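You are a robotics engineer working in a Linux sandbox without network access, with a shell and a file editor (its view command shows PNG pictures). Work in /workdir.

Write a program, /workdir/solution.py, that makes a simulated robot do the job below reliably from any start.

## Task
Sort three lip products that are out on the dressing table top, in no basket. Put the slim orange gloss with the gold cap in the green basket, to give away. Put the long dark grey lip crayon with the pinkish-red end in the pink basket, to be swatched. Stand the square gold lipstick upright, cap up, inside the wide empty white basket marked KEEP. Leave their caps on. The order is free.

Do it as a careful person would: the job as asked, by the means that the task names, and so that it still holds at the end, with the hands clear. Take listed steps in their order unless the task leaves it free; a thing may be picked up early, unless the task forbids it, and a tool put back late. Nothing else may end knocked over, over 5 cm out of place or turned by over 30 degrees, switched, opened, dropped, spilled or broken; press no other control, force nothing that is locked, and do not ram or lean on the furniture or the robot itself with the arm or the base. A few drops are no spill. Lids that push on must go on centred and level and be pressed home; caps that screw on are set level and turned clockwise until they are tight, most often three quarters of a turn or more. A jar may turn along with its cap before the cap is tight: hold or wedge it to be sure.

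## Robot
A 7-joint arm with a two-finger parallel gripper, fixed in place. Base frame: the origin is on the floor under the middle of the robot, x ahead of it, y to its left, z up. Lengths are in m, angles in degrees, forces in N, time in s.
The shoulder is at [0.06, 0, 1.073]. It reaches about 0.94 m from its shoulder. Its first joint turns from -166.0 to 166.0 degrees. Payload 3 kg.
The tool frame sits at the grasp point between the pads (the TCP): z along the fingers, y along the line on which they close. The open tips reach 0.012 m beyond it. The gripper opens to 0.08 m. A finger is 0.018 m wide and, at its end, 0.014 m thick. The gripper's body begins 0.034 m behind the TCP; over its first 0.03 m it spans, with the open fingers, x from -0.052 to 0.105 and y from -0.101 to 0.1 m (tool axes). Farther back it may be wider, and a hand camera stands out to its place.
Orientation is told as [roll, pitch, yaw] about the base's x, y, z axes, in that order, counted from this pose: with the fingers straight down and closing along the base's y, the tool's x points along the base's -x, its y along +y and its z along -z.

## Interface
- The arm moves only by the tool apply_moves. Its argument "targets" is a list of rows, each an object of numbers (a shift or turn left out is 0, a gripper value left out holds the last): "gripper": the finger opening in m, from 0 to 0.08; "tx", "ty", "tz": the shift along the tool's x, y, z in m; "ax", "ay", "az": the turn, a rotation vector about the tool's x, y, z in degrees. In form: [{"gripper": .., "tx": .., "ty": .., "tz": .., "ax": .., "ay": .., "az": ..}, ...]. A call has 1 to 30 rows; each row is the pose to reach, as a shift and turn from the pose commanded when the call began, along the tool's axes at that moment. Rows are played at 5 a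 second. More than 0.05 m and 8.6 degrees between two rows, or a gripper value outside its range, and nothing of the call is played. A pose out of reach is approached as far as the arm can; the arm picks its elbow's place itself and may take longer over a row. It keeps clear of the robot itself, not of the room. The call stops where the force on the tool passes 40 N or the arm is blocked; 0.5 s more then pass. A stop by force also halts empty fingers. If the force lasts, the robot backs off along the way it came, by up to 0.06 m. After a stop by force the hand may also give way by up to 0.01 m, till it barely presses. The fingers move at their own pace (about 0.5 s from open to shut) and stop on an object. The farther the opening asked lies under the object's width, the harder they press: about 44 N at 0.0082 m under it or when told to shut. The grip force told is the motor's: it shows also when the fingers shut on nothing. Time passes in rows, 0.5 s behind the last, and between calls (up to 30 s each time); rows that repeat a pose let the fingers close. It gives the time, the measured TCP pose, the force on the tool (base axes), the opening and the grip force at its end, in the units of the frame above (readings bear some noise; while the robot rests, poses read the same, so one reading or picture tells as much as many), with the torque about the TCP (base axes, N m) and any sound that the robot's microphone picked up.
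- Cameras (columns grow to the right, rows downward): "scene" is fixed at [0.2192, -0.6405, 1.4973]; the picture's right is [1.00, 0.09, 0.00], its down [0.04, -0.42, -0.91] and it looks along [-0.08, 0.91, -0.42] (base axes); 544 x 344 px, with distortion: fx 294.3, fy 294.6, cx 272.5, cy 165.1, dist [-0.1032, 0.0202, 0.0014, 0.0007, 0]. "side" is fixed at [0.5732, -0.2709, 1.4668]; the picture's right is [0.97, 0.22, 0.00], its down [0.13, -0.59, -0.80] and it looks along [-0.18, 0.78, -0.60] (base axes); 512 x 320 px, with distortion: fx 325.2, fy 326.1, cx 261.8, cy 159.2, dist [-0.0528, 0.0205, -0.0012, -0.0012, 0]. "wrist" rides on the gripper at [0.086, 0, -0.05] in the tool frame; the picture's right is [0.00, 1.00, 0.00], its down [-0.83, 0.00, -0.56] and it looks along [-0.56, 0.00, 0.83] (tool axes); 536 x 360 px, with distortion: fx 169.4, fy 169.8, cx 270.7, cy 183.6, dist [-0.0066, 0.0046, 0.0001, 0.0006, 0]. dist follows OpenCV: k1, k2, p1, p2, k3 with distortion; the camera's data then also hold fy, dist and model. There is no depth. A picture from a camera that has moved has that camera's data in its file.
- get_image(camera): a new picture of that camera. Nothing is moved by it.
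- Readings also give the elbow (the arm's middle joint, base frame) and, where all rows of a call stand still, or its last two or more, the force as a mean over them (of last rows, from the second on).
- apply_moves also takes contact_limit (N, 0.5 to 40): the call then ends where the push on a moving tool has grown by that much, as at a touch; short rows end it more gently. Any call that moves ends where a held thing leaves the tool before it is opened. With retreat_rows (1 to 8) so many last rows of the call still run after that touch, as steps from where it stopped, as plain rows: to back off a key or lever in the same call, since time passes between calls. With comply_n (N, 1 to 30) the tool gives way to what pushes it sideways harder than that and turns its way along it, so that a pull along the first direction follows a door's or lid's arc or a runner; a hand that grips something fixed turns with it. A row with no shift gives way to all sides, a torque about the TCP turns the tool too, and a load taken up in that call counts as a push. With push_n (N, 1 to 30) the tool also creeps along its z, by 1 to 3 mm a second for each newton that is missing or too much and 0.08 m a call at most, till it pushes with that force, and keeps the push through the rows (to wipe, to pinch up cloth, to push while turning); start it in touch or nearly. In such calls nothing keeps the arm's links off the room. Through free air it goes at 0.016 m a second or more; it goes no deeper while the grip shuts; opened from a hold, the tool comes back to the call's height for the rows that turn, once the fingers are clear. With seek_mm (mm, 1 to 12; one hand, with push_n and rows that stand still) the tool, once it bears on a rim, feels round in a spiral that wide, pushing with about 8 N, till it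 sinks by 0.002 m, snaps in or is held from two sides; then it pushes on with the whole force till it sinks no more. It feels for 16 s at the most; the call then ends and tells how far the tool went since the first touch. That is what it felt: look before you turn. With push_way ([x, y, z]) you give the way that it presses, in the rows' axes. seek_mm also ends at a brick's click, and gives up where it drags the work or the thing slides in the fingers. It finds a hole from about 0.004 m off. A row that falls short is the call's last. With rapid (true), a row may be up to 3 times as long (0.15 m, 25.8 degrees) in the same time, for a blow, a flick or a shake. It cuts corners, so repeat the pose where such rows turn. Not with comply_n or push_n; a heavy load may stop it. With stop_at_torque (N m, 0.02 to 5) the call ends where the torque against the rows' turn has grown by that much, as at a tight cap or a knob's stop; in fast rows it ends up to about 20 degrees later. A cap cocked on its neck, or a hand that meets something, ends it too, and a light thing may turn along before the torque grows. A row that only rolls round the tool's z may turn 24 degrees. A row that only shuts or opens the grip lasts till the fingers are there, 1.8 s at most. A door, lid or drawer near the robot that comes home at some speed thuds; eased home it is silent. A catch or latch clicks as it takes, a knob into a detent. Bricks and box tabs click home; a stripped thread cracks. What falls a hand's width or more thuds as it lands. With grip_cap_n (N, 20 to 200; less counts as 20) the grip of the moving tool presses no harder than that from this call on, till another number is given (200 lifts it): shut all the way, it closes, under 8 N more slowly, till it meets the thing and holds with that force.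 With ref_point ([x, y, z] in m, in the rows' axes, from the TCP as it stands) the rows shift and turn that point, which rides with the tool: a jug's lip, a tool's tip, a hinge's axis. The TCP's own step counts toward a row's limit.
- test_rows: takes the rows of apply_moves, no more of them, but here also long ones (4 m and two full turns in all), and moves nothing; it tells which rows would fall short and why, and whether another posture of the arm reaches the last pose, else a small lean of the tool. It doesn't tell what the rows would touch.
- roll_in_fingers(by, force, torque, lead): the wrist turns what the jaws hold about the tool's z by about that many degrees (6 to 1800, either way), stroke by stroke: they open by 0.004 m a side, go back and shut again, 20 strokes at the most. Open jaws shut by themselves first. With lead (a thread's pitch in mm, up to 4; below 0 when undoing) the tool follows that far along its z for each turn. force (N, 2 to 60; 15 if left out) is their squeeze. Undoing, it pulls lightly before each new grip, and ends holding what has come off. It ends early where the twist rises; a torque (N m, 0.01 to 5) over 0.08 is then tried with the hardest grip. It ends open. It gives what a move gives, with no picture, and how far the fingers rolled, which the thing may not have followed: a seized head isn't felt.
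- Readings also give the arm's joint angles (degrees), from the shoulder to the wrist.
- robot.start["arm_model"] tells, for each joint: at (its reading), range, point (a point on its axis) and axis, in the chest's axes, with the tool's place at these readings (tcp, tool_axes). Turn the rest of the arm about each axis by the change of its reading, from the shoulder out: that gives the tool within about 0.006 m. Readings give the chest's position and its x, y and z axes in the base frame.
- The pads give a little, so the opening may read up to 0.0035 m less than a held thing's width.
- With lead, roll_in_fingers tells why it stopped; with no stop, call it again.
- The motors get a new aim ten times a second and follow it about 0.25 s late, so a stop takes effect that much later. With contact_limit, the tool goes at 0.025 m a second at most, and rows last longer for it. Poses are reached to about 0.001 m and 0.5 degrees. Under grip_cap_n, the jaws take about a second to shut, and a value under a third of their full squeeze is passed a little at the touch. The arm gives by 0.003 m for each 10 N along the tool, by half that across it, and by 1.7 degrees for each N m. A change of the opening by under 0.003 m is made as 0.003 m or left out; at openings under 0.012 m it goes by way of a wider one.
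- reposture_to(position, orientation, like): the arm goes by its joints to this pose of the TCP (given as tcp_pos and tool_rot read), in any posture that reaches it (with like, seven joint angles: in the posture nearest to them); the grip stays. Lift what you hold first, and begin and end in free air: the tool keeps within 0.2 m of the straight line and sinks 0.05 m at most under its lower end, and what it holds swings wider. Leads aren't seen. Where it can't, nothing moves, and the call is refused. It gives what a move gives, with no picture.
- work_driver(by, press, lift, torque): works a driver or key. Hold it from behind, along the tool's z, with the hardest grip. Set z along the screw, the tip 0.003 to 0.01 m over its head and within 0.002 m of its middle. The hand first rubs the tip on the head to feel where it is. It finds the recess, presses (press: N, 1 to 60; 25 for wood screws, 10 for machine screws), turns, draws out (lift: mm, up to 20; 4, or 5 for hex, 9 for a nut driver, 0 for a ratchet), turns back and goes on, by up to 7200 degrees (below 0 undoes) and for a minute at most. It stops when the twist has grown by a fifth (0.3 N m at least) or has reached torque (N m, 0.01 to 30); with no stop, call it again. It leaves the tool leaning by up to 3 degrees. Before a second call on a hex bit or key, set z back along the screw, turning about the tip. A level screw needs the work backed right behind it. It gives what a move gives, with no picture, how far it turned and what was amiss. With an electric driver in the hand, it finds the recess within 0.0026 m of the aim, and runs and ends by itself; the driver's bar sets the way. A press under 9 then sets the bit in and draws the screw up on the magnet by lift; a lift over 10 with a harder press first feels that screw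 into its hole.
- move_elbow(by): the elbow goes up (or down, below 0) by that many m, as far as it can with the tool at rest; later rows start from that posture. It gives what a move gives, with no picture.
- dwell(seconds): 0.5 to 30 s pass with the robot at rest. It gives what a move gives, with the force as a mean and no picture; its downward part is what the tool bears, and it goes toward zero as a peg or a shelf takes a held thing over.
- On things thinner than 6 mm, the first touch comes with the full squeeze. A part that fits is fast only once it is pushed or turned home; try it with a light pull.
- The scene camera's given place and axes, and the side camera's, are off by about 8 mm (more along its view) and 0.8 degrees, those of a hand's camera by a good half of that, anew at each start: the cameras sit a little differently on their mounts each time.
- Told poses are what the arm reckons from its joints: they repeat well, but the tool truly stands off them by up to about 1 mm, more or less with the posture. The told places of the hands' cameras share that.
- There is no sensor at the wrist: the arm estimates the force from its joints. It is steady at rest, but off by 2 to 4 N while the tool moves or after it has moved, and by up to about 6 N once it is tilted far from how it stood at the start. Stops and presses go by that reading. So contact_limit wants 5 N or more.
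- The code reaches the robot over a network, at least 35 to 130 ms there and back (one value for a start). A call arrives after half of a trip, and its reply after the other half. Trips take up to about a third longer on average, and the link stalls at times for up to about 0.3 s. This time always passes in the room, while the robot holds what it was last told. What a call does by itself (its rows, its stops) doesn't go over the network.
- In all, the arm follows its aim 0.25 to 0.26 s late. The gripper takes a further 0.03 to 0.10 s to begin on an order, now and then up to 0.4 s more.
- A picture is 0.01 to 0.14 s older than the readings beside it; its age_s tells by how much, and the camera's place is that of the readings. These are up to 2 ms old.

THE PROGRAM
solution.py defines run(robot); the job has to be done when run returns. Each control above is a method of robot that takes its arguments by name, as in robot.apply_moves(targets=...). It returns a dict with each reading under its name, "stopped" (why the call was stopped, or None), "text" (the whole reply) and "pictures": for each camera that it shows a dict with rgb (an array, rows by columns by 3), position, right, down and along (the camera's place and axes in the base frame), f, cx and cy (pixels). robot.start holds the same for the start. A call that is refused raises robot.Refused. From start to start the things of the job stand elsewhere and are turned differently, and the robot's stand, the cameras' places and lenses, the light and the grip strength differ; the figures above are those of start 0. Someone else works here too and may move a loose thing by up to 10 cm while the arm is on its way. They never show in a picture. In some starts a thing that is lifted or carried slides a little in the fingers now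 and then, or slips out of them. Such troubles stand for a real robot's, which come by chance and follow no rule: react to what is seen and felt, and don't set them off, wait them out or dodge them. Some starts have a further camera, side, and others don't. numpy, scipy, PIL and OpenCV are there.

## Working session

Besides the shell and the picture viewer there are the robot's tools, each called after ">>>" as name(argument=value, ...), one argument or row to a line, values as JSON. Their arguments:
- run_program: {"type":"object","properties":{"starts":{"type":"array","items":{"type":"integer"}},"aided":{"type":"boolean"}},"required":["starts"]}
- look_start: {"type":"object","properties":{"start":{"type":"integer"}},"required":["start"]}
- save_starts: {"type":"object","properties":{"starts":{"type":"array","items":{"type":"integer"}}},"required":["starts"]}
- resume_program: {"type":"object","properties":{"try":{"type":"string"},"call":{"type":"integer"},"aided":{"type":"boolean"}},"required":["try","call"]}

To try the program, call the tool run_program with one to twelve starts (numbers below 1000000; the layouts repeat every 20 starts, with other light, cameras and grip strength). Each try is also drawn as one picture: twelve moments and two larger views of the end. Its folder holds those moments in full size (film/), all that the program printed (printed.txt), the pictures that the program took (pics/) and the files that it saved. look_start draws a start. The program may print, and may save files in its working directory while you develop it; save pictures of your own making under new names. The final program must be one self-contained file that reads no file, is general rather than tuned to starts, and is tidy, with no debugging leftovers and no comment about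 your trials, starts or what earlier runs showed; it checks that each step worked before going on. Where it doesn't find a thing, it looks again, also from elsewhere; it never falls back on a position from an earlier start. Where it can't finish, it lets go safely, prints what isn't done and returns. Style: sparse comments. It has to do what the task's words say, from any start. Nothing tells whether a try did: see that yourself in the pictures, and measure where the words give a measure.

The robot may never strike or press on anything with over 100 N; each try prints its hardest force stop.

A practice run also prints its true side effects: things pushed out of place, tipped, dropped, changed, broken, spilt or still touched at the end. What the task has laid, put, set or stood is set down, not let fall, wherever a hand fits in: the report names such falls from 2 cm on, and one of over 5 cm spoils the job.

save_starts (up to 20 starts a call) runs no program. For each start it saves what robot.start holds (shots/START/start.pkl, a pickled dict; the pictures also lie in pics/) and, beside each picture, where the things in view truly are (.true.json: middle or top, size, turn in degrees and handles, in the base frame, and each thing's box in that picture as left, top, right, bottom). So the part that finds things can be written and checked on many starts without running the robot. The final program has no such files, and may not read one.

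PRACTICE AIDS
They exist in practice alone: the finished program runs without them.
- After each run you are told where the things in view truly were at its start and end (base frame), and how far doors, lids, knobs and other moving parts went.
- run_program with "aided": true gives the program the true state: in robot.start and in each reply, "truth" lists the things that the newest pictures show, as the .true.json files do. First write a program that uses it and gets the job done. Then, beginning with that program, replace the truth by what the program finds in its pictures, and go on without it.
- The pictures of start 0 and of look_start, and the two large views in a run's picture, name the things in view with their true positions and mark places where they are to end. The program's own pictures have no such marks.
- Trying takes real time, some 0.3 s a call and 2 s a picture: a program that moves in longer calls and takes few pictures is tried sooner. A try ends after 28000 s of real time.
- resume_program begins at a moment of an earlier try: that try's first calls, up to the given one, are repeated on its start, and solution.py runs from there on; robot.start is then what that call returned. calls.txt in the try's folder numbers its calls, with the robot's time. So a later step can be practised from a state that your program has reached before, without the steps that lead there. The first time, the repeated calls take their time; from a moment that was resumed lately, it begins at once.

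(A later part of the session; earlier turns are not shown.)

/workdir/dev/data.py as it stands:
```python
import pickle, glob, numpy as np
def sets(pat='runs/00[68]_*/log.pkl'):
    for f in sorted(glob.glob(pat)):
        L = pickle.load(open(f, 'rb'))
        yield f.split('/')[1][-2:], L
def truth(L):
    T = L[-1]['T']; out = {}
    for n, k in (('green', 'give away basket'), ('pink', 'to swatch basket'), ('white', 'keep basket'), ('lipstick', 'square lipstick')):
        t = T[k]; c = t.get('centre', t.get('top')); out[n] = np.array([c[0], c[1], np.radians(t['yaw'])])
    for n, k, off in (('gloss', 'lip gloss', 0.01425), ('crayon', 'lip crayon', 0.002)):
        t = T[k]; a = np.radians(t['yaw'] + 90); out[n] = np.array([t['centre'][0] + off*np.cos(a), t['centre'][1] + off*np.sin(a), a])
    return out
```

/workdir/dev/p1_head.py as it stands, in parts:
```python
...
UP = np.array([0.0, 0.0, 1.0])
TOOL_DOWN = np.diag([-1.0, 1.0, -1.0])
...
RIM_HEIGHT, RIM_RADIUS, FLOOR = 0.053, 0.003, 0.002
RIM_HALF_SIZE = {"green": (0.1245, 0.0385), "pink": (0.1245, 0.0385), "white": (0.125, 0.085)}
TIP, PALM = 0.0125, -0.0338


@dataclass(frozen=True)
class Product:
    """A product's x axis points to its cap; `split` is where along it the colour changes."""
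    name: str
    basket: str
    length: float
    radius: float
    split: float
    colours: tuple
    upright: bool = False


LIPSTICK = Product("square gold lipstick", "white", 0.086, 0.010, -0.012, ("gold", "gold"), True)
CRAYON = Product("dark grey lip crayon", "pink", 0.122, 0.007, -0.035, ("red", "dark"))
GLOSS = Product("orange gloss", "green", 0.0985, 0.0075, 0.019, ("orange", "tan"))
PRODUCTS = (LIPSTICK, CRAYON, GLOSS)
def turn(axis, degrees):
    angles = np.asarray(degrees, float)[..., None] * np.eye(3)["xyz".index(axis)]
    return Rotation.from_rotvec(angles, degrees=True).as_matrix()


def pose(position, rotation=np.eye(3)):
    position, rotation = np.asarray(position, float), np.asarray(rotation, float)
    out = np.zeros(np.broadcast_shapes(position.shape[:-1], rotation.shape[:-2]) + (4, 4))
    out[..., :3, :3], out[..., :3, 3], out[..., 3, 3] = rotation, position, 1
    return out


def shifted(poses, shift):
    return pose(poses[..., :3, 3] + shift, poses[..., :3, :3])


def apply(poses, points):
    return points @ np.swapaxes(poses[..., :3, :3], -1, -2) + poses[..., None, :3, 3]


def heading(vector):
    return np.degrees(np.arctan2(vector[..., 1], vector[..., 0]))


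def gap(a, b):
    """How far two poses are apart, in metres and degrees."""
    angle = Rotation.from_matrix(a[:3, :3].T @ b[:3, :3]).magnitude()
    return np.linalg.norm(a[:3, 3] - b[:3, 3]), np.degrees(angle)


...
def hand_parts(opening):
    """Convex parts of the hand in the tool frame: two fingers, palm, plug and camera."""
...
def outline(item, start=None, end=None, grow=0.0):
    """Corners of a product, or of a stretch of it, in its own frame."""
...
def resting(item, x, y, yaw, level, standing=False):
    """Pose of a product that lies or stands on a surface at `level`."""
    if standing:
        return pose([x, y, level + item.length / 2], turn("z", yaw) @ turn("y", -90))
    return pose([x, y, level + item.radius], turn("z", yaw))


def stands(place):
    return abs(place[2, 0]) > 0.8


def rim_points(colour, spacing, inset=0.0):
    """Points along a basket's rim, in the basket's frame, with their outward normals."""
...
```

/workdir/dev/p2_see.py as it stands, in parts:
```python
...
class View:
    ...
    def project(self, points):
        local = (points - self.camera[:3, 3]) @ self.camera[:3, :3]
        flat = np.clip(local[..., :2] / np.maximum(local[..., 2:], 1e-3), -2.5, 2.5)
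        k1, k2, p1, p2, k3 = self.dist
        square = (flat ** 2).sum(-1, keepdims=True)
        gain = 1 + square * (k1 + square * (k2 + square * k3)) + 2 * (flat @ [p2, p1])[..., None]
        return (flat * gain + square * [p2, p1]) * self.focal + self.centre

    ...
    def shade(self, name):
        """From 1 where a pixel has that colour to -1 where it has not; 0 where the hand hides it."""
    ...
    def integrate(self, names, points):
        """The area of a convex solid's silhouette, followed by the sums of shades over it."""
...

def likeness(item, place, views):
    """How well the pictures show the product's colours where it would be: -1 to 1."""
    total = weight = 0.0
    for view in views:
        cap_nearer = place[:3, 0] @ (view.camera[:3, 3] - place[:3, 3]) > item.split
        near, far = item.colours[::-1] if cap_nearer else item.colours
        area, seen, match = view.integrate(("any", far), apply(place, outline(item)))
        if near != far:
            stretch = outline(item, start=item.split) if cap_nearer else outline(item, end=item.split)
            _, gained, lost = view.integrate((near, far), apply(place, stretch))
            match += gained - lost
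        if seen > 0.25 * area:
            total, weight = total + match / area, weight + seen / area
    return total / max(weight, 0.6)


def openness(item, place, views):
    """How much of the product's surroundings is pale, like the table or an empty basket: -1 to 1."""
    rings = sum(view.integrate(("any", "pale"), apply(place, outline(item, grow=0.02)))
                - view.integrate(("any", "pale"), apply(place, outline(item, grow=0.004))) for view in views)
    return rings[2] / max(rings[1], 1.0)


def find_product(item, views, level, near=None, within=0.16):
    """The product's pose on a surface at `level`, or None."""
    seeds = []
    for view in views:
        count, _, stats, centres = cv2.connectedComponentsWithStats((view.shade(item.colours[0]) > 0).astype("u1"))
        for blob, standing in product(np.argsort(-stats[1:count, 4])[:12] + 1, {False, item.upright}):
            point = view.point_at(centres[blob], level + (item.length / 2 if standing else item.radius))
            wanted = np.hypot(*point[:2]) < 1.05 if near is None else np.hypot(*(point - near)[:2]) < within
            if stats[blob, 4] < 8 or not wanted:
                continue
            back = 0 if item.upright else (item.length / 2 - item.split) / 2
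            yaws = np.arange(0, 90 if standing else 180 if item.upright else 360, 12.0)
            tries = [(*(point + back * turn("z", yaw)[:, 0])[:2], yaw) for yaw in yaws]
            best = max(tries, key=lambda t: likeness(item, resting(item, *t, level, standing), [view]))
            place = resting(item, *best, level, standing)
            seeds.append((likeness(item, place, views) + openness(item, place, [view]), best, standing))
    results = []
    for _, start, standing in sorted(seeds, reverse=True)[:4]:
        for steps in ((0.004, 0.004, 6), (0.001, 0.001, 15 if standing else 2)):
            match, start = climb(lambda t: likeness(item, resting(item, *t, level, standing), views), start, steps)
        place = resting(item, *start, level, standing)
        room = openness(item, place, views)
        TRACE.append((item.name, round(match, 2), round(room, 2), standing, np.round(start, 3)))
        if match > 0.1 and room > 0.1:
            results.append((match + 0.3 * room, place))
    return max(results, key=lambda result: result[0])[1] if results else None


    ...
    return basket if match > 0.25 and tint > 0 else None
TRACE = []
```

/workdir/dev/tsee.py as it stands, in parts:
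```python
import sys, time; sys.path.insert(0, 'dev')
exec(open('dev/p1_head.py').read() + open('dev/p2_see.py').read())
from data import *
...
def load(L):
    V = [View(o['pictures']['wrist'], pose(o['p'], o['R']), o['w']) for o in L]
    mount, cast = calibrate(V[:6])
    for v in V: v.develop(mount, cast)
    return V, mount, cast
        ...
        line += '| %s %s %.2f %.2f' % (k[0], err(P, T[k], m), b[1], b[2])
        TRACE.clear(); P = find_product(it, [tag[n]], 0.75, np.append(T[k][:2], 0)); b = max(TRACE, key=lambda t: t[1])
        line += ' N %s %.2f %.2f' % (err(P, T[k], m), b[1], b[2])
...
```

```bash
cd /workdir; cat > dev/crops.py <<'EOF'
import sys; sys.argv = sys.argv[:1] + ['x'] + sys.argv[1:]
sys.path.insert(0,'dev')
from tsee import *
tiles=[]
for s, L in sets():
    if s not in ('20','23','26','30','33','35'): continue
    T = truth(L); V, mount, cast = load(L); tag = {o['tag']: (v,o) for o, v in zip(L[::-1], V[::-1])}
    row=[]
    v,o = tag['lip gloss']; t=T['gloss']; P = resting(GLOSS, t[0], t[1], np.degrees(t[2]), .75)
    c = v.project(P[:3,3]).astype(int); rgb=o['pictures']['wrist']['rgb']
    def crop(im, k=3):
        im = cv2.copyMakeBorder(im, 70,70,70,70, cv2.BORDER_CONSTANT)
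        return cv2.resize(im[c[1]+10:c[1]+130, c[0]+50:c[0]+90], None, fx=k, fy=k, interpolation=cv2.INTER_NEAREST)
    a = crop(rgb); b = a.copy()
    for st in (outline(GLOSS, end=GLOSS.split), outline(GLOSS, start=GLOSS.split)):
        h = cv2.convexHull(((v.project(apply(P, st)) - c + [20.5, 60.5])*3).astype('i4')); cv2.polylines(b,[h],True,(0,255,0),1)
    sh = lambda n: crop(np.dstack([((v.shade(n)+1)*127).astype('u1')]*3))
    tiles.append(np.hstack([a,b,sh('orange'),sh('tan')]))
im = np.vstack([np.hstack(tiles[:3]), np.hstack(tiles[3:])])
cv2.imwrite('pics/crops.png', im[...,::-1])
EOF
python3 dev/crops.py; python3 - <<'EOF'
import pickle, numpy as np
for s in (0,3,7,12,18):
    d = pickle.load(open(f'/workdir/shots/{s}/start.pkl','rb'))
    print(s, d['tcp_pos'], d['tool_rot'], d.get('chest position'), list(d.keys()) if s==0 else '')
    if s in (0,7): print(d['arm_model'])
EOF
```

```text
0 [-0.0437, 0.5028, 1.0858] [-0.1, -0.2, 0.0] [0.0, 0.0, 1.0731] ['stopped', 'text', 'time_s', 'tcp_pos', 'tool_rot', 'contact_force', 'torque', 'gripper_width', 'finger_force', 'joint angles', 'elbow', 'chest position', 'chest axes', 'pictures', 'arm_model']
{'at': [27.77, -19.39, 68.55, 123.14, 19.67, 65.6, 86.79], 'range': [[-164.0, 164.0], [-99.0, 99.0], [-164.0, 164.0], [6.0, 174.0], [-164.0, 164.0], [-33.0, 179.0], [-209.0, 119.0]], 'point': [[0.06, 0.0, 0.0], [0.06, 0.0, 0.0], [-0.0328, -0.0489, 0.2981], [-0.0434, 0.0323, 0.3081], [-0.0492, 0.415, 0.2198], [-0.0492, 0.415, 0.2198], [-0.0439, 0.5027, 0.1127]], 'axis': [[0.0, 0.0, 1.0], [-0.466, 0.8848, 0.0], [-0.2938, -0.1547, 0.9433], [-0.9472, -0.0855, -0.3091], [0.053, 0.9088, -0.4139], [-0.9984, 0.057, -0.0028], [0.0027, -0.0011, -1.0]], 'slides': [False, False, False, False, False, False, False], 'tcp': [-0.0436,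 0.5026, 0.0127], 'tool_axes': [[-1.0, 0.0011, -0.0027], [0.0011, 1.0, -0.0011], [0.0027, -0.0011, -1.0]]}
3 [0.4761, 0.1214, 1.0432] [0.0, -0.1, 0.0] [0.0, -0.0001, 1.073] 
7 [0.1726, 0.4688, 1.0686] [-0.1, 0.0, 0.0] [0.0001, -0.0001, 1.0729] 
{'at': [75.6, -10.84, 0.87, 131.24, 0.18, 59.66, 76.31], 'range': [[-164.0, 164.0], [-99.0, 99.0], [-164.0, 164.0], [6.0, 174.0], [-164.0, 164.0], [-33.0, 179.0], [-209.0, 119.0]], 'point': [[0.06, 0.0, 0.0], [0.06, 0.0, 0.0], [0.0452, -0.0576, 0.3104], [0.0642, 0.0212, 0.3259], [0.1519, 0.3837, 0.2027], [0.1519, 0.3837, 0.2027], [0.1727, 0.4691, 0.0956]], 'axis': [[0.0, 0.0, 1.0], [-0.9686, 0.2488, 0.0], [-0.0468, -0.1822, 0.9822], [-0.9721, 0.2344, -0.0028], [0.2035, 0.8381, -0.5061], [-0.9718, 0.2359, -0.0001], [-0.0002, -0.0011, -1.0]], 'slides': [False, False, False, False, False, False, False], 'tcp': [0.1726, 0.469, -0.0044], 'tool_axes': [[-1.0, -0.0007, 0.0002], [-0.0007, 1.0, -0.0011], [-0.0002, -0.0011, -1.0]]}
12 [0.2636, 0.4763, 1.0201] [0.1, 0.1, -0.1] [0.0001, 0.0, 1.0729] 
18 [0.36, 0.3253, 1.0733] [0.0, 0.0, 0.0] [0.0001, -0.0, 1.073] 
```

View /workdir/pics/crops.png

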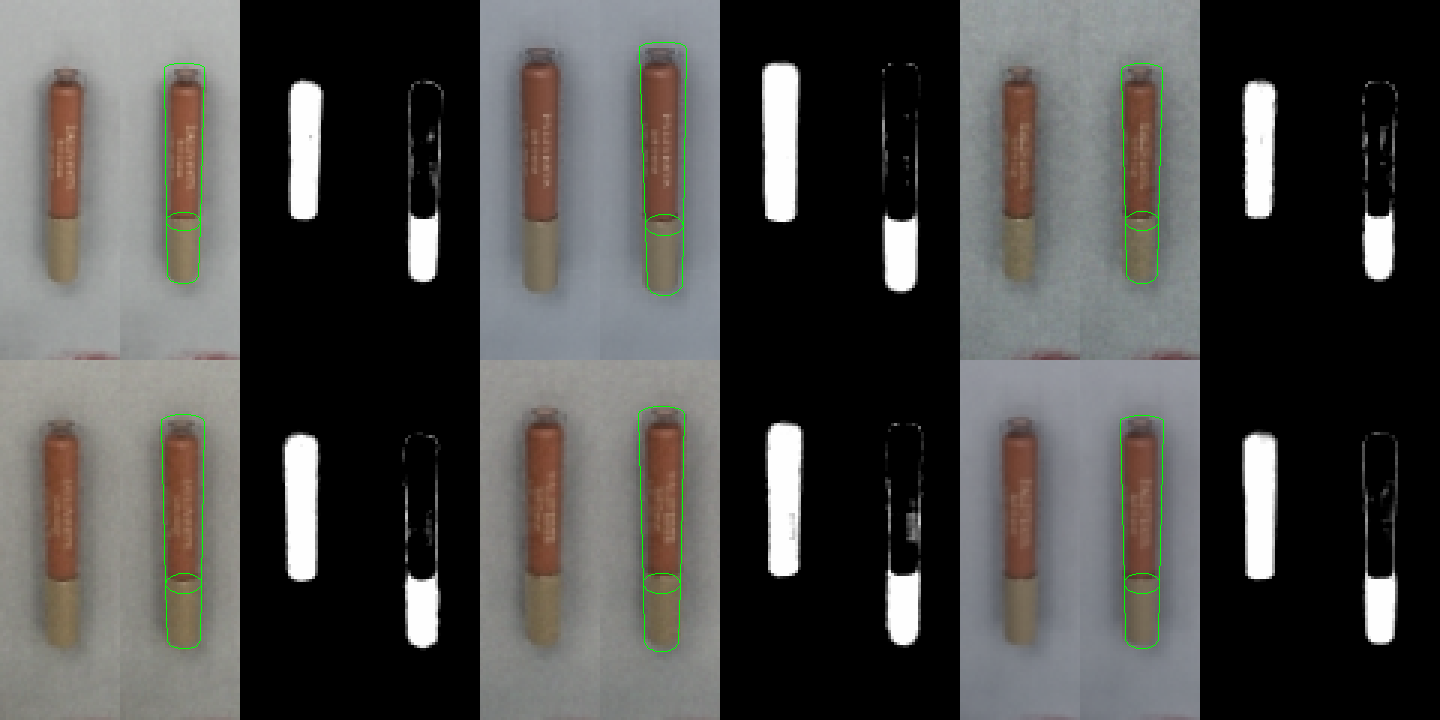

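```bash
cd /workdir; python3 - <<'EOF'
import re
s = open('dev/p1_head.py').read()
s = s.replace('''    """A product's x axis points to its cap; `split` is where along it the colour changes."""''', '''    """A product's x axis points to its cap; its colour changes at `split`, and `clear` of its base has none."""''')
s = s.replace('''    upright: bool = False
''', '''    upright: bool = False
    clear: float = 0.0
''')
s = s.replace('''0.0985, 0.0075, 0.019, ("orange", "tan"))''', '''0.0985, 0.0075, 0.02, ("orange", "tan"), clear=0.005)''')
open('dev/p1_head.py','w').write(s)
s = open('dev/p2_see.py').read()
old = s[s.index('def likeness(item'):s.index('def openness')]
new = '''def likeness(item, place, views):
    """How well the pictures show the product's colours where it would be: -1 to 1."""
    base, cap = (apply(place, outline(item, start, end, -item.clear / 4))
                 for start, end in ((item.clear - item.length / 2, item.split), (item.split, item.length / 2)))
    total = weight = 0.0
    for view in views:
        cap_nearer = place[:3, 0] @ (view.camera[:3, 3] - place[:3, 3]) > item.split
        near, far = item.colours[::-1] if cap_nearer else item.colours
        area, seen, match = view.integrate(("any", far), np.vstack([base, cap]))
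        if near != far:
            _, gained, lost = view.integrate((near, far), cap if cap_nearer else base)
            match += gained - lost
        if seen > 0.25 * area:
            total, weight = total + match / area, weight + seen / area
    return total / max(weight, 0.6)


'''
s = s.replace(old, new)
s = s.replace('''def find_product(item, views, level, near=None, within=0.16):
    """The product's pose on a surface at `level`, or None."""
    seeds = []
''', '''def find_product(item, views, level, near=None, within=0.16):
    """The product's pose on a surface at `level`, or None. One view can't tell if it has fallen over."""
    stances = {stands(near)} if len(views) == 1 else {False, item.upright}
    seeds = []
''')
s = s.replace("[:12] + 1, {False, item.upright}):", "[:12] + 1, stances):")
s = s.replace("np.hypot(*(point - near)[:2]) < within", "np.hypot(*(point[:2] - near[:2, 3])) < within")
s = s.replace("TRACE = []\n", "")
open('dev/p2_see.py','w').write(s)
s = open('dev/tsee.py').read()
s = s.replace("exec(open", "TRACE = []\nexec(open").replace("np.append(T[k][:2], 0))", "resting(it, *T[k], .75, it.upright))")
open('dev/tsee.py','w').write(s)
EOF
python3 dev/tsee.py p
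```

```text
20 | l   0.2   2.6  -9.1 0.57 0.99 N  -0.3   1.8   5.0 0.72 0.99| c   2.8  -0.4  -0.4 0.55 0.98 N   2.3  -0.7  -0.5 0.86 0.99| g  -0.6  -0.2  -0.5 0.58 1.01 N   0.5   0.2  -0.6 0.73 1.00 7s
21 | l   3.0   1.8  43.5 0.52 0.98 N   0.2   2.6   5.5 0.66 1.00| c   3.1  -2.4  -0.6 0.52 1.00 N   0.9  -0.8  -0.5 0.74 1.00| g  -4.4  -2.1  -0.8 0.49 1.01 N  -0.0  -0.9  -0.8 0.65 1.00 6s
22 | l   0.7   2.0 -22.3 0.55 0.90 N  -0.2   1.1   5.9 0.72 0.99| c   1.8  -0.1  -0.3 0.64 0.94 N   2.3  -0.0  -0.5 0.87 1.00| g  -2.6  -0.5  -0.4 0.58 1.00 N   0.0  -0.3  -0.5 0.70 1.00 6s
23 | l  -0.9  -0.4  22.1 0.62 0.96 N   0.4   1.4  -0.4 0.68 0.98| c   1.7  -0.9  -0.6 0.52 0.97 N   2.1  -1.4  -0.1 0.86 1.00| g  -0.9  -0.7  -0.4 0.50 0.98 N  -0.7  -1.2  -0.6 0.73 1.00 6s
24 | l   0.7  -0.5 -12.6 0.43 0.95 N   0.6   0.4   0.2 0.68 1.00| c  -0.0  -0.2   0.0 0.43 0.93 N   0.2  -0.8   0.2 0.80 1.00| g  -7.2  -0.7  -0.2 0.40 1.01 N  -1.9  -0.4  -0.8 0.66 1.00 6s
25 | l  -0.3   0.4  -8.3 0.55 0.98 N  -0.1   0.9  -7.1 0.71 0.99| c   1.6   1.7  -0.2 0.43 0.96 N   2.1   1.4   0.3 0.81 1.00| g  -5.0   1.1   0.0 0.54 1.02 N  -0.4   0.9   0.3 0.74 1.00 6s
26 | l   0.2   1.8  -1.0 0.52 0.94 N   0.3   1.7   0.2 0.71 0.99| c   1.9  -0.9  -0.5 0.54 0.91 N   0.6   0.2  -0.4 0.81 1.00| g  -1.8  -2.1  -0.4 0.49 0.99 N   1.0  -1.2  -0.7 0.69 1.00 7s
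27 | l  -1.4   1.3  -0.1 0.45 0.94 N  -0.4   3.1   7.5 0.67 1.00| c   4.4   0.5  -0.4 0.46 0.93 N   1.6  -0.5   0.7 0.78 1.00| g  -1.7  -0.7   0.4 0.50 1.00 N   0.8  -0.7  -0.1 0.73 1.00 7s
28 | l  -1.1   3.1 -21.5 0.44 0.99 N  -0.6   2.3   7.9 0.67 0.99| c   4.2   1.1   0.2 0.54 0.94 N   2.1   0.7  -0.2 0.81 1.00| g  -2.3   0.6  -0.3 0.47 1.00 N  -0.7   0.4  -0.4 0.68 1.00 7s
29 | l   0.6   0.4 -22.9 0.52 0.92 N  -0.1   0.2   4.3 0.70 0.99| c   1.1  -1.2  -0.1 0.50 0.95 N   0.5  -0.7  -0.3 0.79 1.00| g  -3.8  -1.1  -0.4 0.54 1.00 N  -0.7  -0.6  -0.5 0.66 1.00 6s
30 | l  -0.2   3.1  43.5 0.59 0.97 N   1.4   1.8  -9.1 0.69 0.98| c   1.9   1.1   0.3 0.55 1.00 N   1.4  -0.1   0.1 0.85 1.00| g  -3.4   0.3   0.3 0.57 1.01 N   0.0  -0.6   0.1 0.73 1.00 6s
31 | l   0.9   1.4 -22.6 0.50 0.93 N   1.1   1.7  -4.4 0.68 1.00| c   1.9  -0.7  -0.4 0.53 0.96 N   1.0  -0.8  -0.3 0.81 0.99| g  -2.2  -0.9  -0.3 0.53 1.00 N   0.0  -1.0  -1.0 0.72 1.00 6s
33 | l  -0.9  -0.5  -5.7 0.58 0.93 N  -1.2   1.0   4.9 0.68 0.93| c   0.7   1.6  -0.3 0.47 0.97 N   1.5   0.6  -0.1 0.84 1.00| g  -2.5   1.0  -0.2 0.53 1.01 N  -1.6   1.0  -0.6 0.69 1.00 6s
34 | l  -2.3   0.1  12.1 0.55 0.98 N  -0.7  -0.1   8.3 0.72 0.99| c   1.0   1.2   0.1 0.52 0.97 N   1.6   0.2   0.4 0.84 1.00| g  -4.3   0.8  -0.3 0.62 1.00 N  -1.2   0.3  -0.4 0.76 1.00 6s
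35 | l  -1.2  -0.3   0.2 0.48 0.97 N  -0.5   2.3   3.9 0.70 0.98| c   0.5   1.6  -0.3 0.55 0.96 N   0.4   0.2   0.1 0.83 1.00| g  -4.4   0.1  -0.3 0.52 0.99 N  -0.2  -0.7  -0.3 0.68 1.00 6s
36 | l  -1.5   0.8   5.3 0.45 0.93 N  -0.9   0.7   8.2 0.71 0.99| c   2.0  -0.3   0.1 0.57 0.94 N   0.3  -0.6  -0.2 0.84 0.99| g  -2.5  -0.5  -0.6 0.54 1.00 N  -1.2  -0.4  -0.7 0.73 1.00 6s
38 | l  -0.1   1.8 -11.8 0.48 0.91 N   0.6   0.3  -5.9 0.71 0.98| c   1.6   1.8   0.3 0.53 0.94 N   1.4   0.2  -0.3 0.84 0.99| g  -5.3   2.4  -0.9 0.51 0.99 N   0.4   0.8  -0.2 0.74 1.00 6s
```

```bash
cd /workdir; cat > dev/p3_plan.py <<'EOF'


# ---------------------------------------------------------------- planning

def hand(yaw, pitch=0.0, roll=0.0):
    """Tool axes: fingers down, pitched about their closing line, rolled about the level line across it."""
    return turn("z", yaw) @ turn("x", roll) @ TOOL_DOWN @ turn("y", pitch)


def way_down(tools):
    """The steepest way down that keeps the plane between the fingers in its place."""
    way = tools[..., :3, 1] * tools[..., 2:3, 1] - UP
    return way / np.linalg.norm(way, axis=-1, keepdims=True)


def lowest(tools, points):
    return apply(tools, points)[..., 2].min(-1)


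def twist(tools):
    """The hand's turn about the vertical, counted from the direction in which the arm points."""
    return (heading(tools[..., :3, 1]) - heading(tools[..., :3, 3] - SHOULDER) + 45) % 360 - 135


def strain(tools):
    """A cost that grows toward the limits of the arm's reach and of its wrist, and is infinite past them."""
    fingers = tools[..., :3, 2]
    out = tools[..., :3, 3] - 0.207 * fingers - SHOULDER
    stretch = np.hypot((out * fingers).sum(-1), np.linalg.norm(np.cross(out, fingers), axis=-1) - 0.088)
    turned = np.abs(twist(tools) - 45)
    cost = (np.maximum(stretch - 0.675, 0) / 0.025) ** 2 + (turned / 130) ** 2 + 3 * (1 + fingers[..., 2]) ** 0.75
    return np.where((stretch < WRIST_REACH) & (turned < 150), cost, np.inf)


def route(start, goal):
    """Evenly spaced poses up to the goal, turning the way that the wrist allows."""
    swing = heading(goal[:3, 3] - SHOULDER) - heading(start[:3, 3] - SHOULDER) + twist(goal) - twist(start)
    lean = Rotation.from_matrix(start[:3, :3].T @ turn("z", -swing) @ goal[:3, :3]).as_rotvec()
    count = 1 + int(max(gap(start, goal)[0] / 0.03, (abs(swing) + np.degrees(np.linalg.norm(lean))) / 7))
    shares = np.arange(1, count + 1)[:, None] / count
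    axes = turn("z", swing * shares[:, 0]) @ start[:3, :3] @ Rotation.from_rotvec(shares * lean).as_matrix()
    return pose(start[:3, 3] + shares * (goal[:3, 3] - start[:3, 3]), axes)


def free_travel(tools, opening, obstacles, margin):
    """How far past each pose the hand gets on its way down before it nears a sphere (x, y, z, radius)."""
    nearby = np.linalg.norm(obstacles[:, None, :2] - tools[:, :2, 3], axis=-1).min(1) < 0.14
    local = apply(np.linalg.inv(tools), obstacles[nearby, :3]).astype("f4")
    way = np.einsum("nji,nj->ni", tools[:, :3, :3], way_down(tools))
    travel = np.full(len(tools), np.inf)
    for part in hand_parts(opening):
        enter, leave = np.full(local.shape[:2], -np.inf), np.full(local.shape[:2], np.inf)
        for plane in np.unique(ConvexHull(part).equations.round(6), axis=0):
            rate = (way @ plane[:3])[:, None] + 1e-9
            times = (local @ plane[:3] + plane[3] - obstacles[nearby, 3] - margin) / rate
            np.maximum(enter, times, out=enter, where=rate > 0)
            np.minimum(leave, times, out=leave, where=rate < 0)
        travel = np.minimum(travel, enter.min(1, where=enter < leave, initial=np.inf))
    return travel


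@dataclass
class Move:
    """A pose at which the fingers take or release a product, and their opening on the way."""
    cost: float
    tool: np.ndarray
    opening: float


def grasps(item, place, level, obstacles):
    """The best grasp for each way that the product can sit in the hand, cheapest first."""
    if stands(place):
        offsets, yaws = [np.sign(place[2, 0]) * (item.length / 2 - 0.025)], heading(place[:3, 2]) + np.arange(0, 360, 90)
    else:
        offsets, yaws = np.linspace(-1, 1, 5) * (item.length / 2 - 0.014), heading(place[:3, 0]) + np.array([0, 180])
    pitches = (-50, -45, -38, -28, -18, -9, 0, 9, 18, 28, 38, 45, 50)
    rolls = (0,) if item.upright else (-11, -8, -4, 0, 4, 8, 11)
    offset, yaw, pitch, roll = np.array(list(product(offsets, yaws, pitches, rolls))).T
    anchors = pose(place[:3, 3] + offset[:, None] * place[:3, 0], hand(yaw, pitch, roll))
    ways = way_down(anchors)
    best = {}
    for play, margin, extra in ((0.022, 0.008, 0), (0.022, 0.002, 1.5), (0.009, 0.002, 3)):
        opening = 2 * item.radius + play + 0.01 * item.upright
        parts = hand_parts(opening)
        to_table = (lowest(anchors, np.vstack(parts[:2])) - level) / -ways[:, 2]
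        depth = np.minimum(np.minimum(to_table, 0), free_travel(anchors, opening, obstacles, margin))
        tools = shifted(anchors, np.maximum(depth, -1)[:, None] * ways)
        bite = depth + TIP * np.cos(np.radians(pitch)) + 0.009 * np.abs(np.sin(np.radians(pitch)))
        costs = extra + strain(tools) + np.abs(roll) / 8 + np.maximum(item.radius - bite, 0) / 0.0012
        fit = (bite > 0.0025) & (lowest(tools, np.vstack(parts[2:])) > level + 0.006) & np.isfinite(costs)
        for k in np.flatnonzero(fit):
            key = offset[k], yaw[k], pitch[k]
            if key not in best or costs[k] < best[key].cost:
                best[key] = Move(costs[k], tools[k], opening)
    return sorted(best.values(), key=lambda move: move.cost)


def release(item, held, basket, obstacles, limit=np.inf):
    """The gentlest way to set a product, posed as `held` in the tool frame, on its basket's floor; or None."""
    floor = np.array(RIM_HALF_SIZE[item.basket]) - 0.008
    axis = held[:3, 0]
    if item.upright:
        pitch, rest, opening = np.arctan2(axis[0], -axis[2]), item.length / 2, 0.05
        grid = product(np.linspace(-0.07, 0.07, 5), np.linspace(-0.04, 0.04, 5), range(0, 360, 15), [0], [0])
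    else:
        pitch, rest, opening = np.arctan(axis[2] / axis[0]), item.radius, 2 * item.radius + 0.0035
        spots = np.linspace(-1, 1, 7) * (floor[0] - item.length / 2 - 0.014)
        grid = product(spots, [0], (0, 180), range(-21, 22, 3), (-12, -8, -4, 0, 4, 8, 12))
    x, y, yaw, slope, roll = np.array(list(grid)).T
    tools = pose([0, 0, 0], hand(yaw, np.degrees(pitch) + slope, roll))
    middle, ways = (tools @ held)[:, :3, 3], way_down(tools)
    z = FLOOR - lowest(tools @ held, outline(item))
    y = y - item.upright * middle[:, 1] + (z - RIM_HEIGHT) * ways[:, 1] / ways[:, 2]
    tools = shifted(tools, np.c_[x - middle[:, 0], y, z])
    within = (np.abs(apply(tools @ held, outline(item))[..., :2]) < floor - 0.008).all((1, 2))
    within &= lowest(tools, np.vstack(hand_parts(opening))) > (FLOOR + 0.008 if item.upright else -1)
    fall = z + middle[:, 2] - FLOOR - rest
    costs = strain(basket @ tools) + np.abs(roll) / 5 + (x / 0.08) ** 2 + item.upright * (y / 0.05) ** 2
    usable = np.flatnonzero(within & (fall < MAX_FALL) & (costs + fall / FALL_COST < limit))
    if not len(usable):
        return None
    tools = basket @ tools[usable]
    lift = np.maximum(-free_travel(tools, opening, obstacles, 0.008 if item.upright else 0.0025), 0)
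    fall = fall[usable] + lift
    costs = np.where(fall < (0.001 if item.upright else MAX_FALL), costs[usable] + (fall + lift / 3) / FALL_COST, np.inf)
    k = costs.argmin()
    return Move(costs[k], shifted(tools[k], -lift[k] * way_down(tools[k])), opening) if costs[k] < limit else None


def plan(item, place, basket, level, obstacles):
    """The grasp that, together with the release that it allows, costs least; or None."""
    best, limit = None, np.inf
    for grasp in grasps(item, place, level, np.vstack([obstacles, spheres(item, place, 0.001)])):
        if grasp.cost >= limit:
            break
        move = release(item, np.linalg.inv(grasp.tool) @ place, basket, obstacles, limit - grasp.cost)
        if move is not None:
            best, limit = grasp, grasp.cost + move.cost
    return best


def spheres(item, place, margin):
    along = np.linspace(-1, 1, 10)[:, None] * (item.length / 2 - item.radius)
    return np.c_[place[:3, 3] + along * place[:3, 0], np.full(10, item.radius + margin)]
EOF
python3 - <<'EOF'
s = open('/workdir/dev/p1_head.py').read()
s = s.replace("TIP, PALM = 0.0125, -0.0338\n", "TIP, PALM = 0.0125, -0.0338\nSHOULDER, WRIST_REACH = np.array([0.06, 0.0, 1.073]), 0.713\nMAX_FALL, FALL_COST = 0.019, 0.002\n")
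open('/workdir/dev/p1_head.py','w').write(s)
EOF
cat > dev/tplan.py <<'EOF'
import sys, time, json, glob
TRACE = []
exec(''.join(open(f'dev/{p}.py').read() for p in ('p1_head', 'p2_see', 'p3_plan')))
np.set_printoptions(precision=3, suppress=True, linewidth=220)
def layout(s):
    T = {}
    for f in glob.glob(f'shots/{s}/pics/*.true.json'):
        for t in json.load(open(f))['things']:
            if t['name'] not in T or 'centre' in t: T[t['name']] = t
    B = {c: pose([*T[n].get('centre', T[n].get('top'))[:2], .75], turn('z', T[n]['yaw'] + (90 if 0 else 0))) for c, n in (('green', 'give away basket'), ('pink', 'to swatch basket'), ('white', 'keep basket'))}
    P = {LIPSTICK: resting(LIPSTICK, *T['square lipstick']['centre'][:2], T['square lipstick']['yaw'], .75, True)}
    for it, k, off in ((GLOSS, 'lip gloss', 0.01425), (CRAYON, 'lip crayon', 0.002)):
        t = T[k]; a = np.radians(t['yaw'] + 90); P[it] = resting(it, t['centre'][0] + off*np.cos(a), t['centre'][1] + off*np.sin(a), np.degrees(a), .75)
    return B, P
def obstacles(B, P, skip):
    out = [np.c_[(p := apply(b, rim_points(c, 0.008)[0])), np.full(len(p), RIM_RADIUS)] for c, b in B.items()]
    return np.vstack(out + [spheres(i, p, 0.008) for i, p in P.items() if i is not skip])
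def desc(t):
    roll = np.degrees(np.arcsin(t[2, 1])); w = way_down(t)
    return 'tw%4.0f p%4.0f r%4.0f z%.4f' % (twist(t), np.degrees(np.arctan2(-w @ t[:3, 0], w @ t[:3, 2])), roll, t[2, 3])
if __name__ == '__main__':
  for s in (map(int, sys.argv[1:]) if sys.argv[1:] else range(20)):
    B, P = layout(s)
    for it in PRODUCTS:
        t0 = time.time(); O = obstacles(B, P, it)
        g = plan(it, P[it], B[it.basket], .75, O)
        if g is None: print(s, it.name, 'NO PLAN'); continue
        held = np.linalg.inv(g.tool) @ P[it]; r = release(it, held, B[it.basket], O)
        end = r.tool @ held
        print('%2d %-8s G %.1f %s o%.3f s%6.3f | R %.1f %s fall %.4f slope %3.0f at %s %.1fs' % (s, it.name.split()[-1], g.cost, desc(g.tool), g.opening, np.linalg.inv(held)[0, 3], r.cost, desc(r.tool), end[2, 3] - .752 - (it.length/2 if it.upright else it.radius), np.degrees(np.arcsin(min(1, end[2, 0]))), (np.linalg.inv(B[it.basket]) @ end)[:2, 3], time.time() - t0), flush=True)
        P[it] = end
EOF
python3 dev/tplan.py
```

```text
Traceback (most recent call last):
  File "/workdir/dev/tplan.py", line 23, in <module>
    B, P = layout(s)
           ~~~~~~^^^
  File "/workdir/dev/tplan.py", line 10, in layout
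    B = {c: pose([*T[n].get('centre', T[n].get('top'))[:2], .75], turn('z', T[n]['yaw'] + (90 if 0 else 0))) for c, n in (('green', 'give away basket'), ('pink', 'to swatch basket'), ('white', 'keep basket'))}
                   ~^^^
KeyError: 'give away basket'
```

```bash
cd /workdir; python3 - <<'EOF'
import sys, json, glob, pickle
sys.path.insert(0,'dev')
from data import *
A = {}
for s in range(20):
    T = {}
    for f in glob.glob(f'shots/{s}/pics/*.true.json'):
        for t in json.load(open(f))['things']:
            if t['name'] not in T or 'centre' in t: T[t['name']] = t
    A[s] = T
for s, L in sets():
    for n, t in L[-1]['T'].items():
        A[int(s) % 20].setdefault(n, t)
for s in A: print(s, [n for n in ('give away basket','to swatch basket','keep basket','square lipstick','lip gloss','lip crayon') if n not in A[s]], end='; ')
json.dump(A, open('dev/layouts.json','w'))
s = open('dev/tplan.py').read()
a = s.index("    T = {}"); b = s.index("    B = {c")
s = s[:a] + "    T = json.load(open('dev/layouts.json'))[str(s)]\n" + s[b:]
s = s.replace("    B, P = layout(s)\n", "    try: B, P = layout(s)\n    except KeyError: continue\n")
open('dev/tplan.py','w').write(s)
EOF
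python3 dev/tplan.py
```

```text
0 []; 1 []; 2 []; 3 []; 4 []; 5 []; 6 []; 7 []; 8 []; 9 []; 10 []; 11 []; 12 []; 13 []; 14 []; 15 []; 16 []; 17 []; 18 []; 19 [];  0 lipstick G 0.2 tw  78 p  -9 r   0 z0.8110 o0.052 s 0.018 | R 0.5 tw  20 p  -9 r   0 z0.8130 fall 0.0000 slope  90 at [ 0.   -0.02] 0.1s
 0 crayon   G 0.6 tw -21 p -18 r   0 z0.7647 o0.036 s-0.047 | R 8.1 tw  27 p  -6 r   0 z0.7888 fall 0.0125 slope -12 at [-0.041 -0.   ] 0.9s
 0 gloss    G 0.7 tw -31 p -18 r   0 z0.7647 o0.037 s-0.035 | R 6.5 tw  -8 p  -3 r   0 z0.7880 fall 0.0125 slope -15 at [ 0.018 -0.   ] 2.6s
 1 lipstick G 0.7 tw  79 p -28 r   0 z0.8110 o0.052 s 0.018 | R 1.0 tw   5 p -28 r   0 z0.8130 fall 0.0000 slope  90 at [ 0.   -0.02] 0.1s
 1 crayon   G 0.4 tw -19 p  -9 r   0 z0.7638 o0.036 s-0.047 | R 6.8 tw -52 p   3 r   0 z0.7879 fall 0.0125 slope -12 at [0. 0.] 2.0s
 1 gloss    G 2.1 tw -29 p -18 r   0 z0.7647 o0.037 s-0.035 | R 6.4 tw   3 p  -3 r   0 z0.7880 fall 0.0125 slope -15 at [-0.018  0.   ] 1.5s
 2 lipstick G 0.4 tw  88 p -18 r   0 z0.8110 o0.052 s 0.018 | R 1.0 tw  12 p -18 r   0 z0.8130 fall -0.0000 slope  90 at [-0.   -0.04] 0.1s
 2 crayon   G 0.3 tw -11 p  -9 r   0 z0.7638 o0.036 s-0.047 | R 6.3 tw  70 p   3 r   0 z0.7879 fall 0.0125 slope -12 at [0. 0.] 1.3s
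 2 gloss    G 0.5 tw -19 p   9 r   0 z0.7638 o0.037 s 0.035 | R 7.6 tw 111 p  -6 r   0 z0.7886 fall 0.0139 slope  15 at [ 0.018 -0.   ] 3.0s
 3 lipstick G 0.2 tw  78 p  -9 r   0 z0.8110 o0.052 s 0.018 | R 0.4 tw  20 p  -9 r   0 z0.8130 fall 0.0000 slope  90 at [ 0.   -0.02] 0.1s
 3 crayon   G 0.4 tw -21 p  -9 r   0 z0.7638 o0.036 s-0.047 | R 7.0 tw  97 p   3 r   0 z0.7879 fall 0.0125 slope -12 at [-0.014  0.   ] 2.1s
 3 gloss    G 1.0 tw 149 p  18 r   0 z0.7647 o0.037 s-0.035 | R 6.6 tw  99 p   3 r   0 z0.7881 fall 0.0125 slope -15 at [-0.018  0.   ] 1.3s
 4 lipstick G 0.2 tw  83 p  -9 r   0 z0.8110 o0.052 s 0.018 | R 0.3 tw  23 p  -9 r   0 z0.8130 fall -0.0000 slope  90 at [ 0.   -0.02] 0.1s
 4 crayon   G 0.3 tw -17 p  -9 r   0 z0.7638 o0.036 s-0.047 | R 6.3 tw  43 p   3 r   0 z0.7879 fall 0.0125 slope -12 at [0. 0.] 1.4s
 4 gloss    G 0.6 tw -27 p -18 r   0 z0.7647 o0.037 s-0.035 | R 6.3 tw  21 p  -3 r   0 z0.7880 fall 0.0125 slope -15 at [0.018 0.   ] 1.6s
 5 lipstick G 0.2 tw  78 p  -9 r   0 z0.8110 o0.052 s 0.018 | R 0.4 tw  20 p  -9 r   0 z0.8130 fall 0.0000 slope  90 at [ 0.   -0.02] 0.1s
 5 crayon   G 0.4 tw -21 p  -9 r   0 z0.7638 o0.036 s-0.047 | R 6.3 tw  44 p   3 r   0 z0.7879 fall 0.0125 slope -12 at [ 0. -0.] 1.5s
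 5 gloss    G 0.4 tw -28 p   9 r   0 z0.7638 o0.037 s 0.035 | R 7.6 tw -26 p  -6 r   0 z0.7886 fall 0.0139 slope  15 at [-0.018 -0.   ] 3.1s
 6 lipstick G 0.1 tw  82 p   0 r   0 z0.8112 o0.052 s 0.018 | R 0.0 tw  38 p   0 r   0 z0.8132 fall 0.0000 slope  90 at [-0. -0.] 0.1s
 6 crayon   G 0.3 tw -18 p  -9 r   0 z0.7638 o0.036 s-0.047 | R 6.3 tw  34 p   3 r   0 z0.7879 fall 0.0125 slope -12 at [0. 0.] 1.7s
 6 gloss    G 0.6 tw -26 p  18 r   0 z0.7647 o0.037 s 0.035 | R 6.5 tw  -6 p   3 r   0 z0.7880 fall 0.0125 slope  15 at [-0.018 -0.   ] 2.6s
 7 lipstick G 0.1 tw  82 p   0 r   0 z0.8112 o0.052 s 0.018 | R 0.0 tw  38 p   0 r   0 z0.8132 fall 0.0000 slope  90 at [-0. -0.] 0.1s
 7 crayon   G 0.3 tw -18 p  -9 r   0 z0.7638 o0.036 s-0.047 | R 6.6 tw 118 p   3 r   0 z0.7879 fall 0.0125 slope -12 at [-0.  0.] 2.1s
 7 gloss    G 0.6 tw -26 p  18 r   0 z0.7647 o0.037 s 0.035 | R 6.5 tw -17 p   3 r   0 z0.7880 fall 0.0125 slope  15 at [-0.018  0.   ] 3.2s
 8 lipstick G 0.4 tw  84 p -18 r   0 z0.8110 o0.052 s 0.018 | R 1.1 tw   9 p -18 r   0 z0.8130 fall 0.0000 slope  90 at [-0.   -0.04] 0.1s
 8 crayon   G 0.5 tw -15 p -18 r   0 z0.7647 o0.036 s-0.047 | R 6.4 tw  29 p  -6 r   0 z0.7888 fall 0.0125 slope -12 at [-0.014 -0.   ] 0.9s
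 8 gloss    G 0.6 tw -25 p -18 r   0 z0.7647 o0.037 s-0.035 | R 6.6 tw 112 p  -3 r   0 z0.7880 fall 0.0125 slope -15 at [-0.018  0.   ] 3.3s
 9 lipstick G 0.2 tw  88 p  -9 r   0 z0.8110 o0.052 s 0.018 | R 0.3 tw  27 p  -9 r   0 z0.8130 fall -0.0000 slope  90 at [0.   0.02] 0.1s
 9 crayon   G 0.3 tw -11 p  -9 r   0 z0.7638 o0.036 s-0.047 | R 6.9 tw  98 p   3 r   0 z0.7879 fall 0.0125 slope -12 at [-0.014  0.   ] 2.0s
 9 gloss    G 0.6 tw -21 p -18 r   0 z0.7647 o0.037 s-0.035 | R 6.3 tw  48 p  -3 r   0 z0.7880 fall 0.0125 slope -15 at [0.018 0.   ] 2.1s
10 lipstick G 0.7 tw  79 p -28 r   0 z0.8110 o0.052 s 0.018 | R 1.0 tw   5 p -28 r   0 z0.8130 fall 0.0000 slope  90 at [ 0.   -0.02] 0.1s
10 crayon   G 1.1 tw 161 p  18 r   0 z0.7647 o0.036 s-0.047 | R 13.8 tw  95 p  -0 r -12 z0.7987 fall 0.0183 slope -18 at [-0.041  0.005] 0.7s
10 gloss    G 0.6 tw -29 p -18 r   0 z0.7647 o0.037 s-0.035 | R 6.3 tw  36 p  -3 r   0 z0.7880 fall 0.0125 slope -15 at [-0.018  0.   ] 1.3s
11 lipstick G 0.4 tw  88 p -18 r   0 z0.8110 o0.052 s 0.018 | R 1.0 tw  12 p -18 r   0 z0.8130 fall -0.0000 slope  90 at [-0.   -0.04] 0.1s
11 crayon   G 0.3 tw -11 p  -9 r   0 z0.7638 o0.036 s-0.047 | R 6.3 tw  34 p   3 r   0 z0.7879 fall 0.0125 slope -12 at [0. 0.] 1.1s
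11 gloss    G 0.6 tw -21 p -18 r   0 z0.7647 o0.037 s-0.035 | R 6.4 tw  16 p  -3 r   0 z0.7880 fall 0.0125 slope -15 at [-0.018  0.   ] 2.0s
12 lipstick G 0.4 tw  88 p -18 r   0 z0.8110 o0.052 s 0.018 | R 1.0 tw  12 p -18 r   0 z0.8130 fall -0.0000 slope  90 at [-0.   -0.04] 0.1s
12 crayon   G 0.3 tw -11 p  -9 r   0 z0.7638 o0.036 s-0.047 | R 6.6 tw  33 p   3 r   0 z0.7879 fall 0.0125 slope -12 at [-0.042  0.   ] 0.9s
12 gloss    G 0.6 tw -21 p -18 r   0 z0.7647 o0.037 s-0.035 | R 6.7 tw 122 p  -3 r   0 z0.7880 fall 0.0125 slope -15 at [0.018 0.   ] 3.4s
13 lipstick G 0.2 tw  78 p  -9 r   0 z0.8110 o0.052 s 0.018 | R 0.5 tw  20 p  -9 r   0 z0.8130 fall 0.0000 slope  90 at [ 0.   -0.02] 0.1s
13 crayon   G 0.6 tw -21 p -18 r   0 z0.7647 o0.036 s-0.047 | R 8.1 tw  39 p  -6 r   0 z0.7888 fall 0.0125 slope -12 at [-0.041 -0.   ] 0.8s
13 gloss    G 0.7 tw -31 p -18 r   0 z0.7647 o0.037 s-0.035 | R 6.4 tw  71 p  -3 r   0 z0.7880 fall 0.0125 slope -15 at [-0.018  0.   ] 2.5s
14 lipstick G 0.1 tw  77 p   0 r   0 z0.8112 o0.052 s 0.018 | R 0.1 tw  49 p   0 r   0 z0.8132 fall 0.0000 slope  90 at [-0. -0.] 0.1s
14 crayon   G 0.6 tw -23 p -18 r   0 z0.7647 o0.036 s-0.047 | R 13.5 tw  94 p  -0 r -12 z0.7987 fall 0.0183 slope -18 at [ 0.028 -0.005] 0.8s
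14 gloss    G 0.6 tw -30 p  18 r   0 z0.7647 o0.037 s 0.035 | R 6.3 tw  30 p   3 r   0 z0.7880 fall 0.0125 slope  15 at [-0.018 -0.   ] 1.7s
15 lipstick G 0.1 tw  82 p   0 r   0 z0.8112 o0.052 s 0.018 | R 0.0 tw  38 p   0 r   0 z0.8132 fall 0.0000 slope  90 at [-0. -0.] 0.1s
15 crayon   G 0.3 tw -18 p  -9 r   0 z0.7638 o0.036 s-0.047 | R 6.3 tw  73 p   3 r   0 z0.7879 fall 0.0125 slope -12 at [-0.  0.] 1.6s
15 gloss    G 0.9 tw -26 p  28 r   0 z0.7653 o0.037 s 0.035 | R 7.4 tw  47 p  13 r   0 z0.7899 fall 0.0138 slope  15 at [-0.018 -0.   ] 0.8s
16 lipstick G 0.1 tw  82 p   0 r   0 z0.8112 o0.052 s 0.018 | R 0.0 tw  38 p   0 r   0 z0.8132 fall 0.0000 slope  90 at [-0. -0.] 0.1s
16 crayon   G 0.3 tw -18 p  -9 r   0 z0.7638 o0.036 s-0.047 | R 6.4 tw   5 p   3 r   0 z0.7879 fall 0.0125 slope -12 at [-0.014 -0.   ] 1.3s
16 gloss    G 0.6 tw -26 p  18 r   0 z0.7647 o0.037 s 0.035 | R 6.4 tw  91 p   3 r   0 z0.7880 fall 0.0125 slope  15 at [0.018 0.   ] 3.2s
17 lipstick G 0.1 tw  88 p   0 r   0 z0.8112 o0.052 s 0.018 | R 0.0 tw  42 p   0 r   0 z0.8132 fall 0.0000 slope  90 at [0. 0.] 0.1s
17 crayon   G 0.3 tw -13 p  -9 r   0 z0.7638 o0.036 s-0.047 | R 6.3 tw  20 p   3 r   0 z0.7879 fall 0.0125 slope -12 at [0. 0.] 1.5s
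17 gloss    G 0.6 tw -22 p  18 r   0 z0.7647 o0.037 s 0.035 | R 6.3 tw  60 p   3 r   0 z0.7880 fall 0.0125 slope  15 at [0.018 0.   ] 2.4s
18 lipstick G 0.2 tw  88 p  -9 r   0 z0.8110 o0.052 s 0.018 | R 0.3 tw  27 p  -9 r   0 z0.8130 fall 0.0000 slope  90 at [ 0.   -0.02] 0.1s
18 crayon   G 0.3 tw -12 p  -9 r   0 z0.7638 o0.036 s-0.047 | R 6.6 tw -32 p   3 r   0 z0.7879 fall 0.0125 slope -12 at [0. 0.] 2.4s
18 gloss    G 9.0 tw -23 p  -9 r  11 z0.7685 o0.024 s-0.035 | R 6.0 tw  58 p   3 r   0 z0.7883 fall 0.0105 slope -12 at [0.053 0.   ] 0.6s
19 lipstick G 0.2 tw  88 p  -9 r   0 z0.8110 o0.052 s 0.018 | R 0.3 tw  27 p  -9 r   0 z0.8130 fall 0.0000 slope  90 at [ 0.   -0.02] 0.1s
19 crayon   G 0.3 tw -12 p  -9 r   0 z0.7638 o0.036 s-0.047 | R 6.3 tw  35 p   3 r   0 z0.7879 fall 0.0125 slope -12 at [ 0. -0.] 1.1s
19 gloss    G 0.6 tw -21 p  18 r   0 z0.7647 o0.037 s 0.035 | R 6.3 tw  45 p   3 r   0 z0.7880 fall 0.0125 slope  15 at [0.018 0.   ] 2.0s<string>:425: RuntimeWarning: invalid value encountered in power
```

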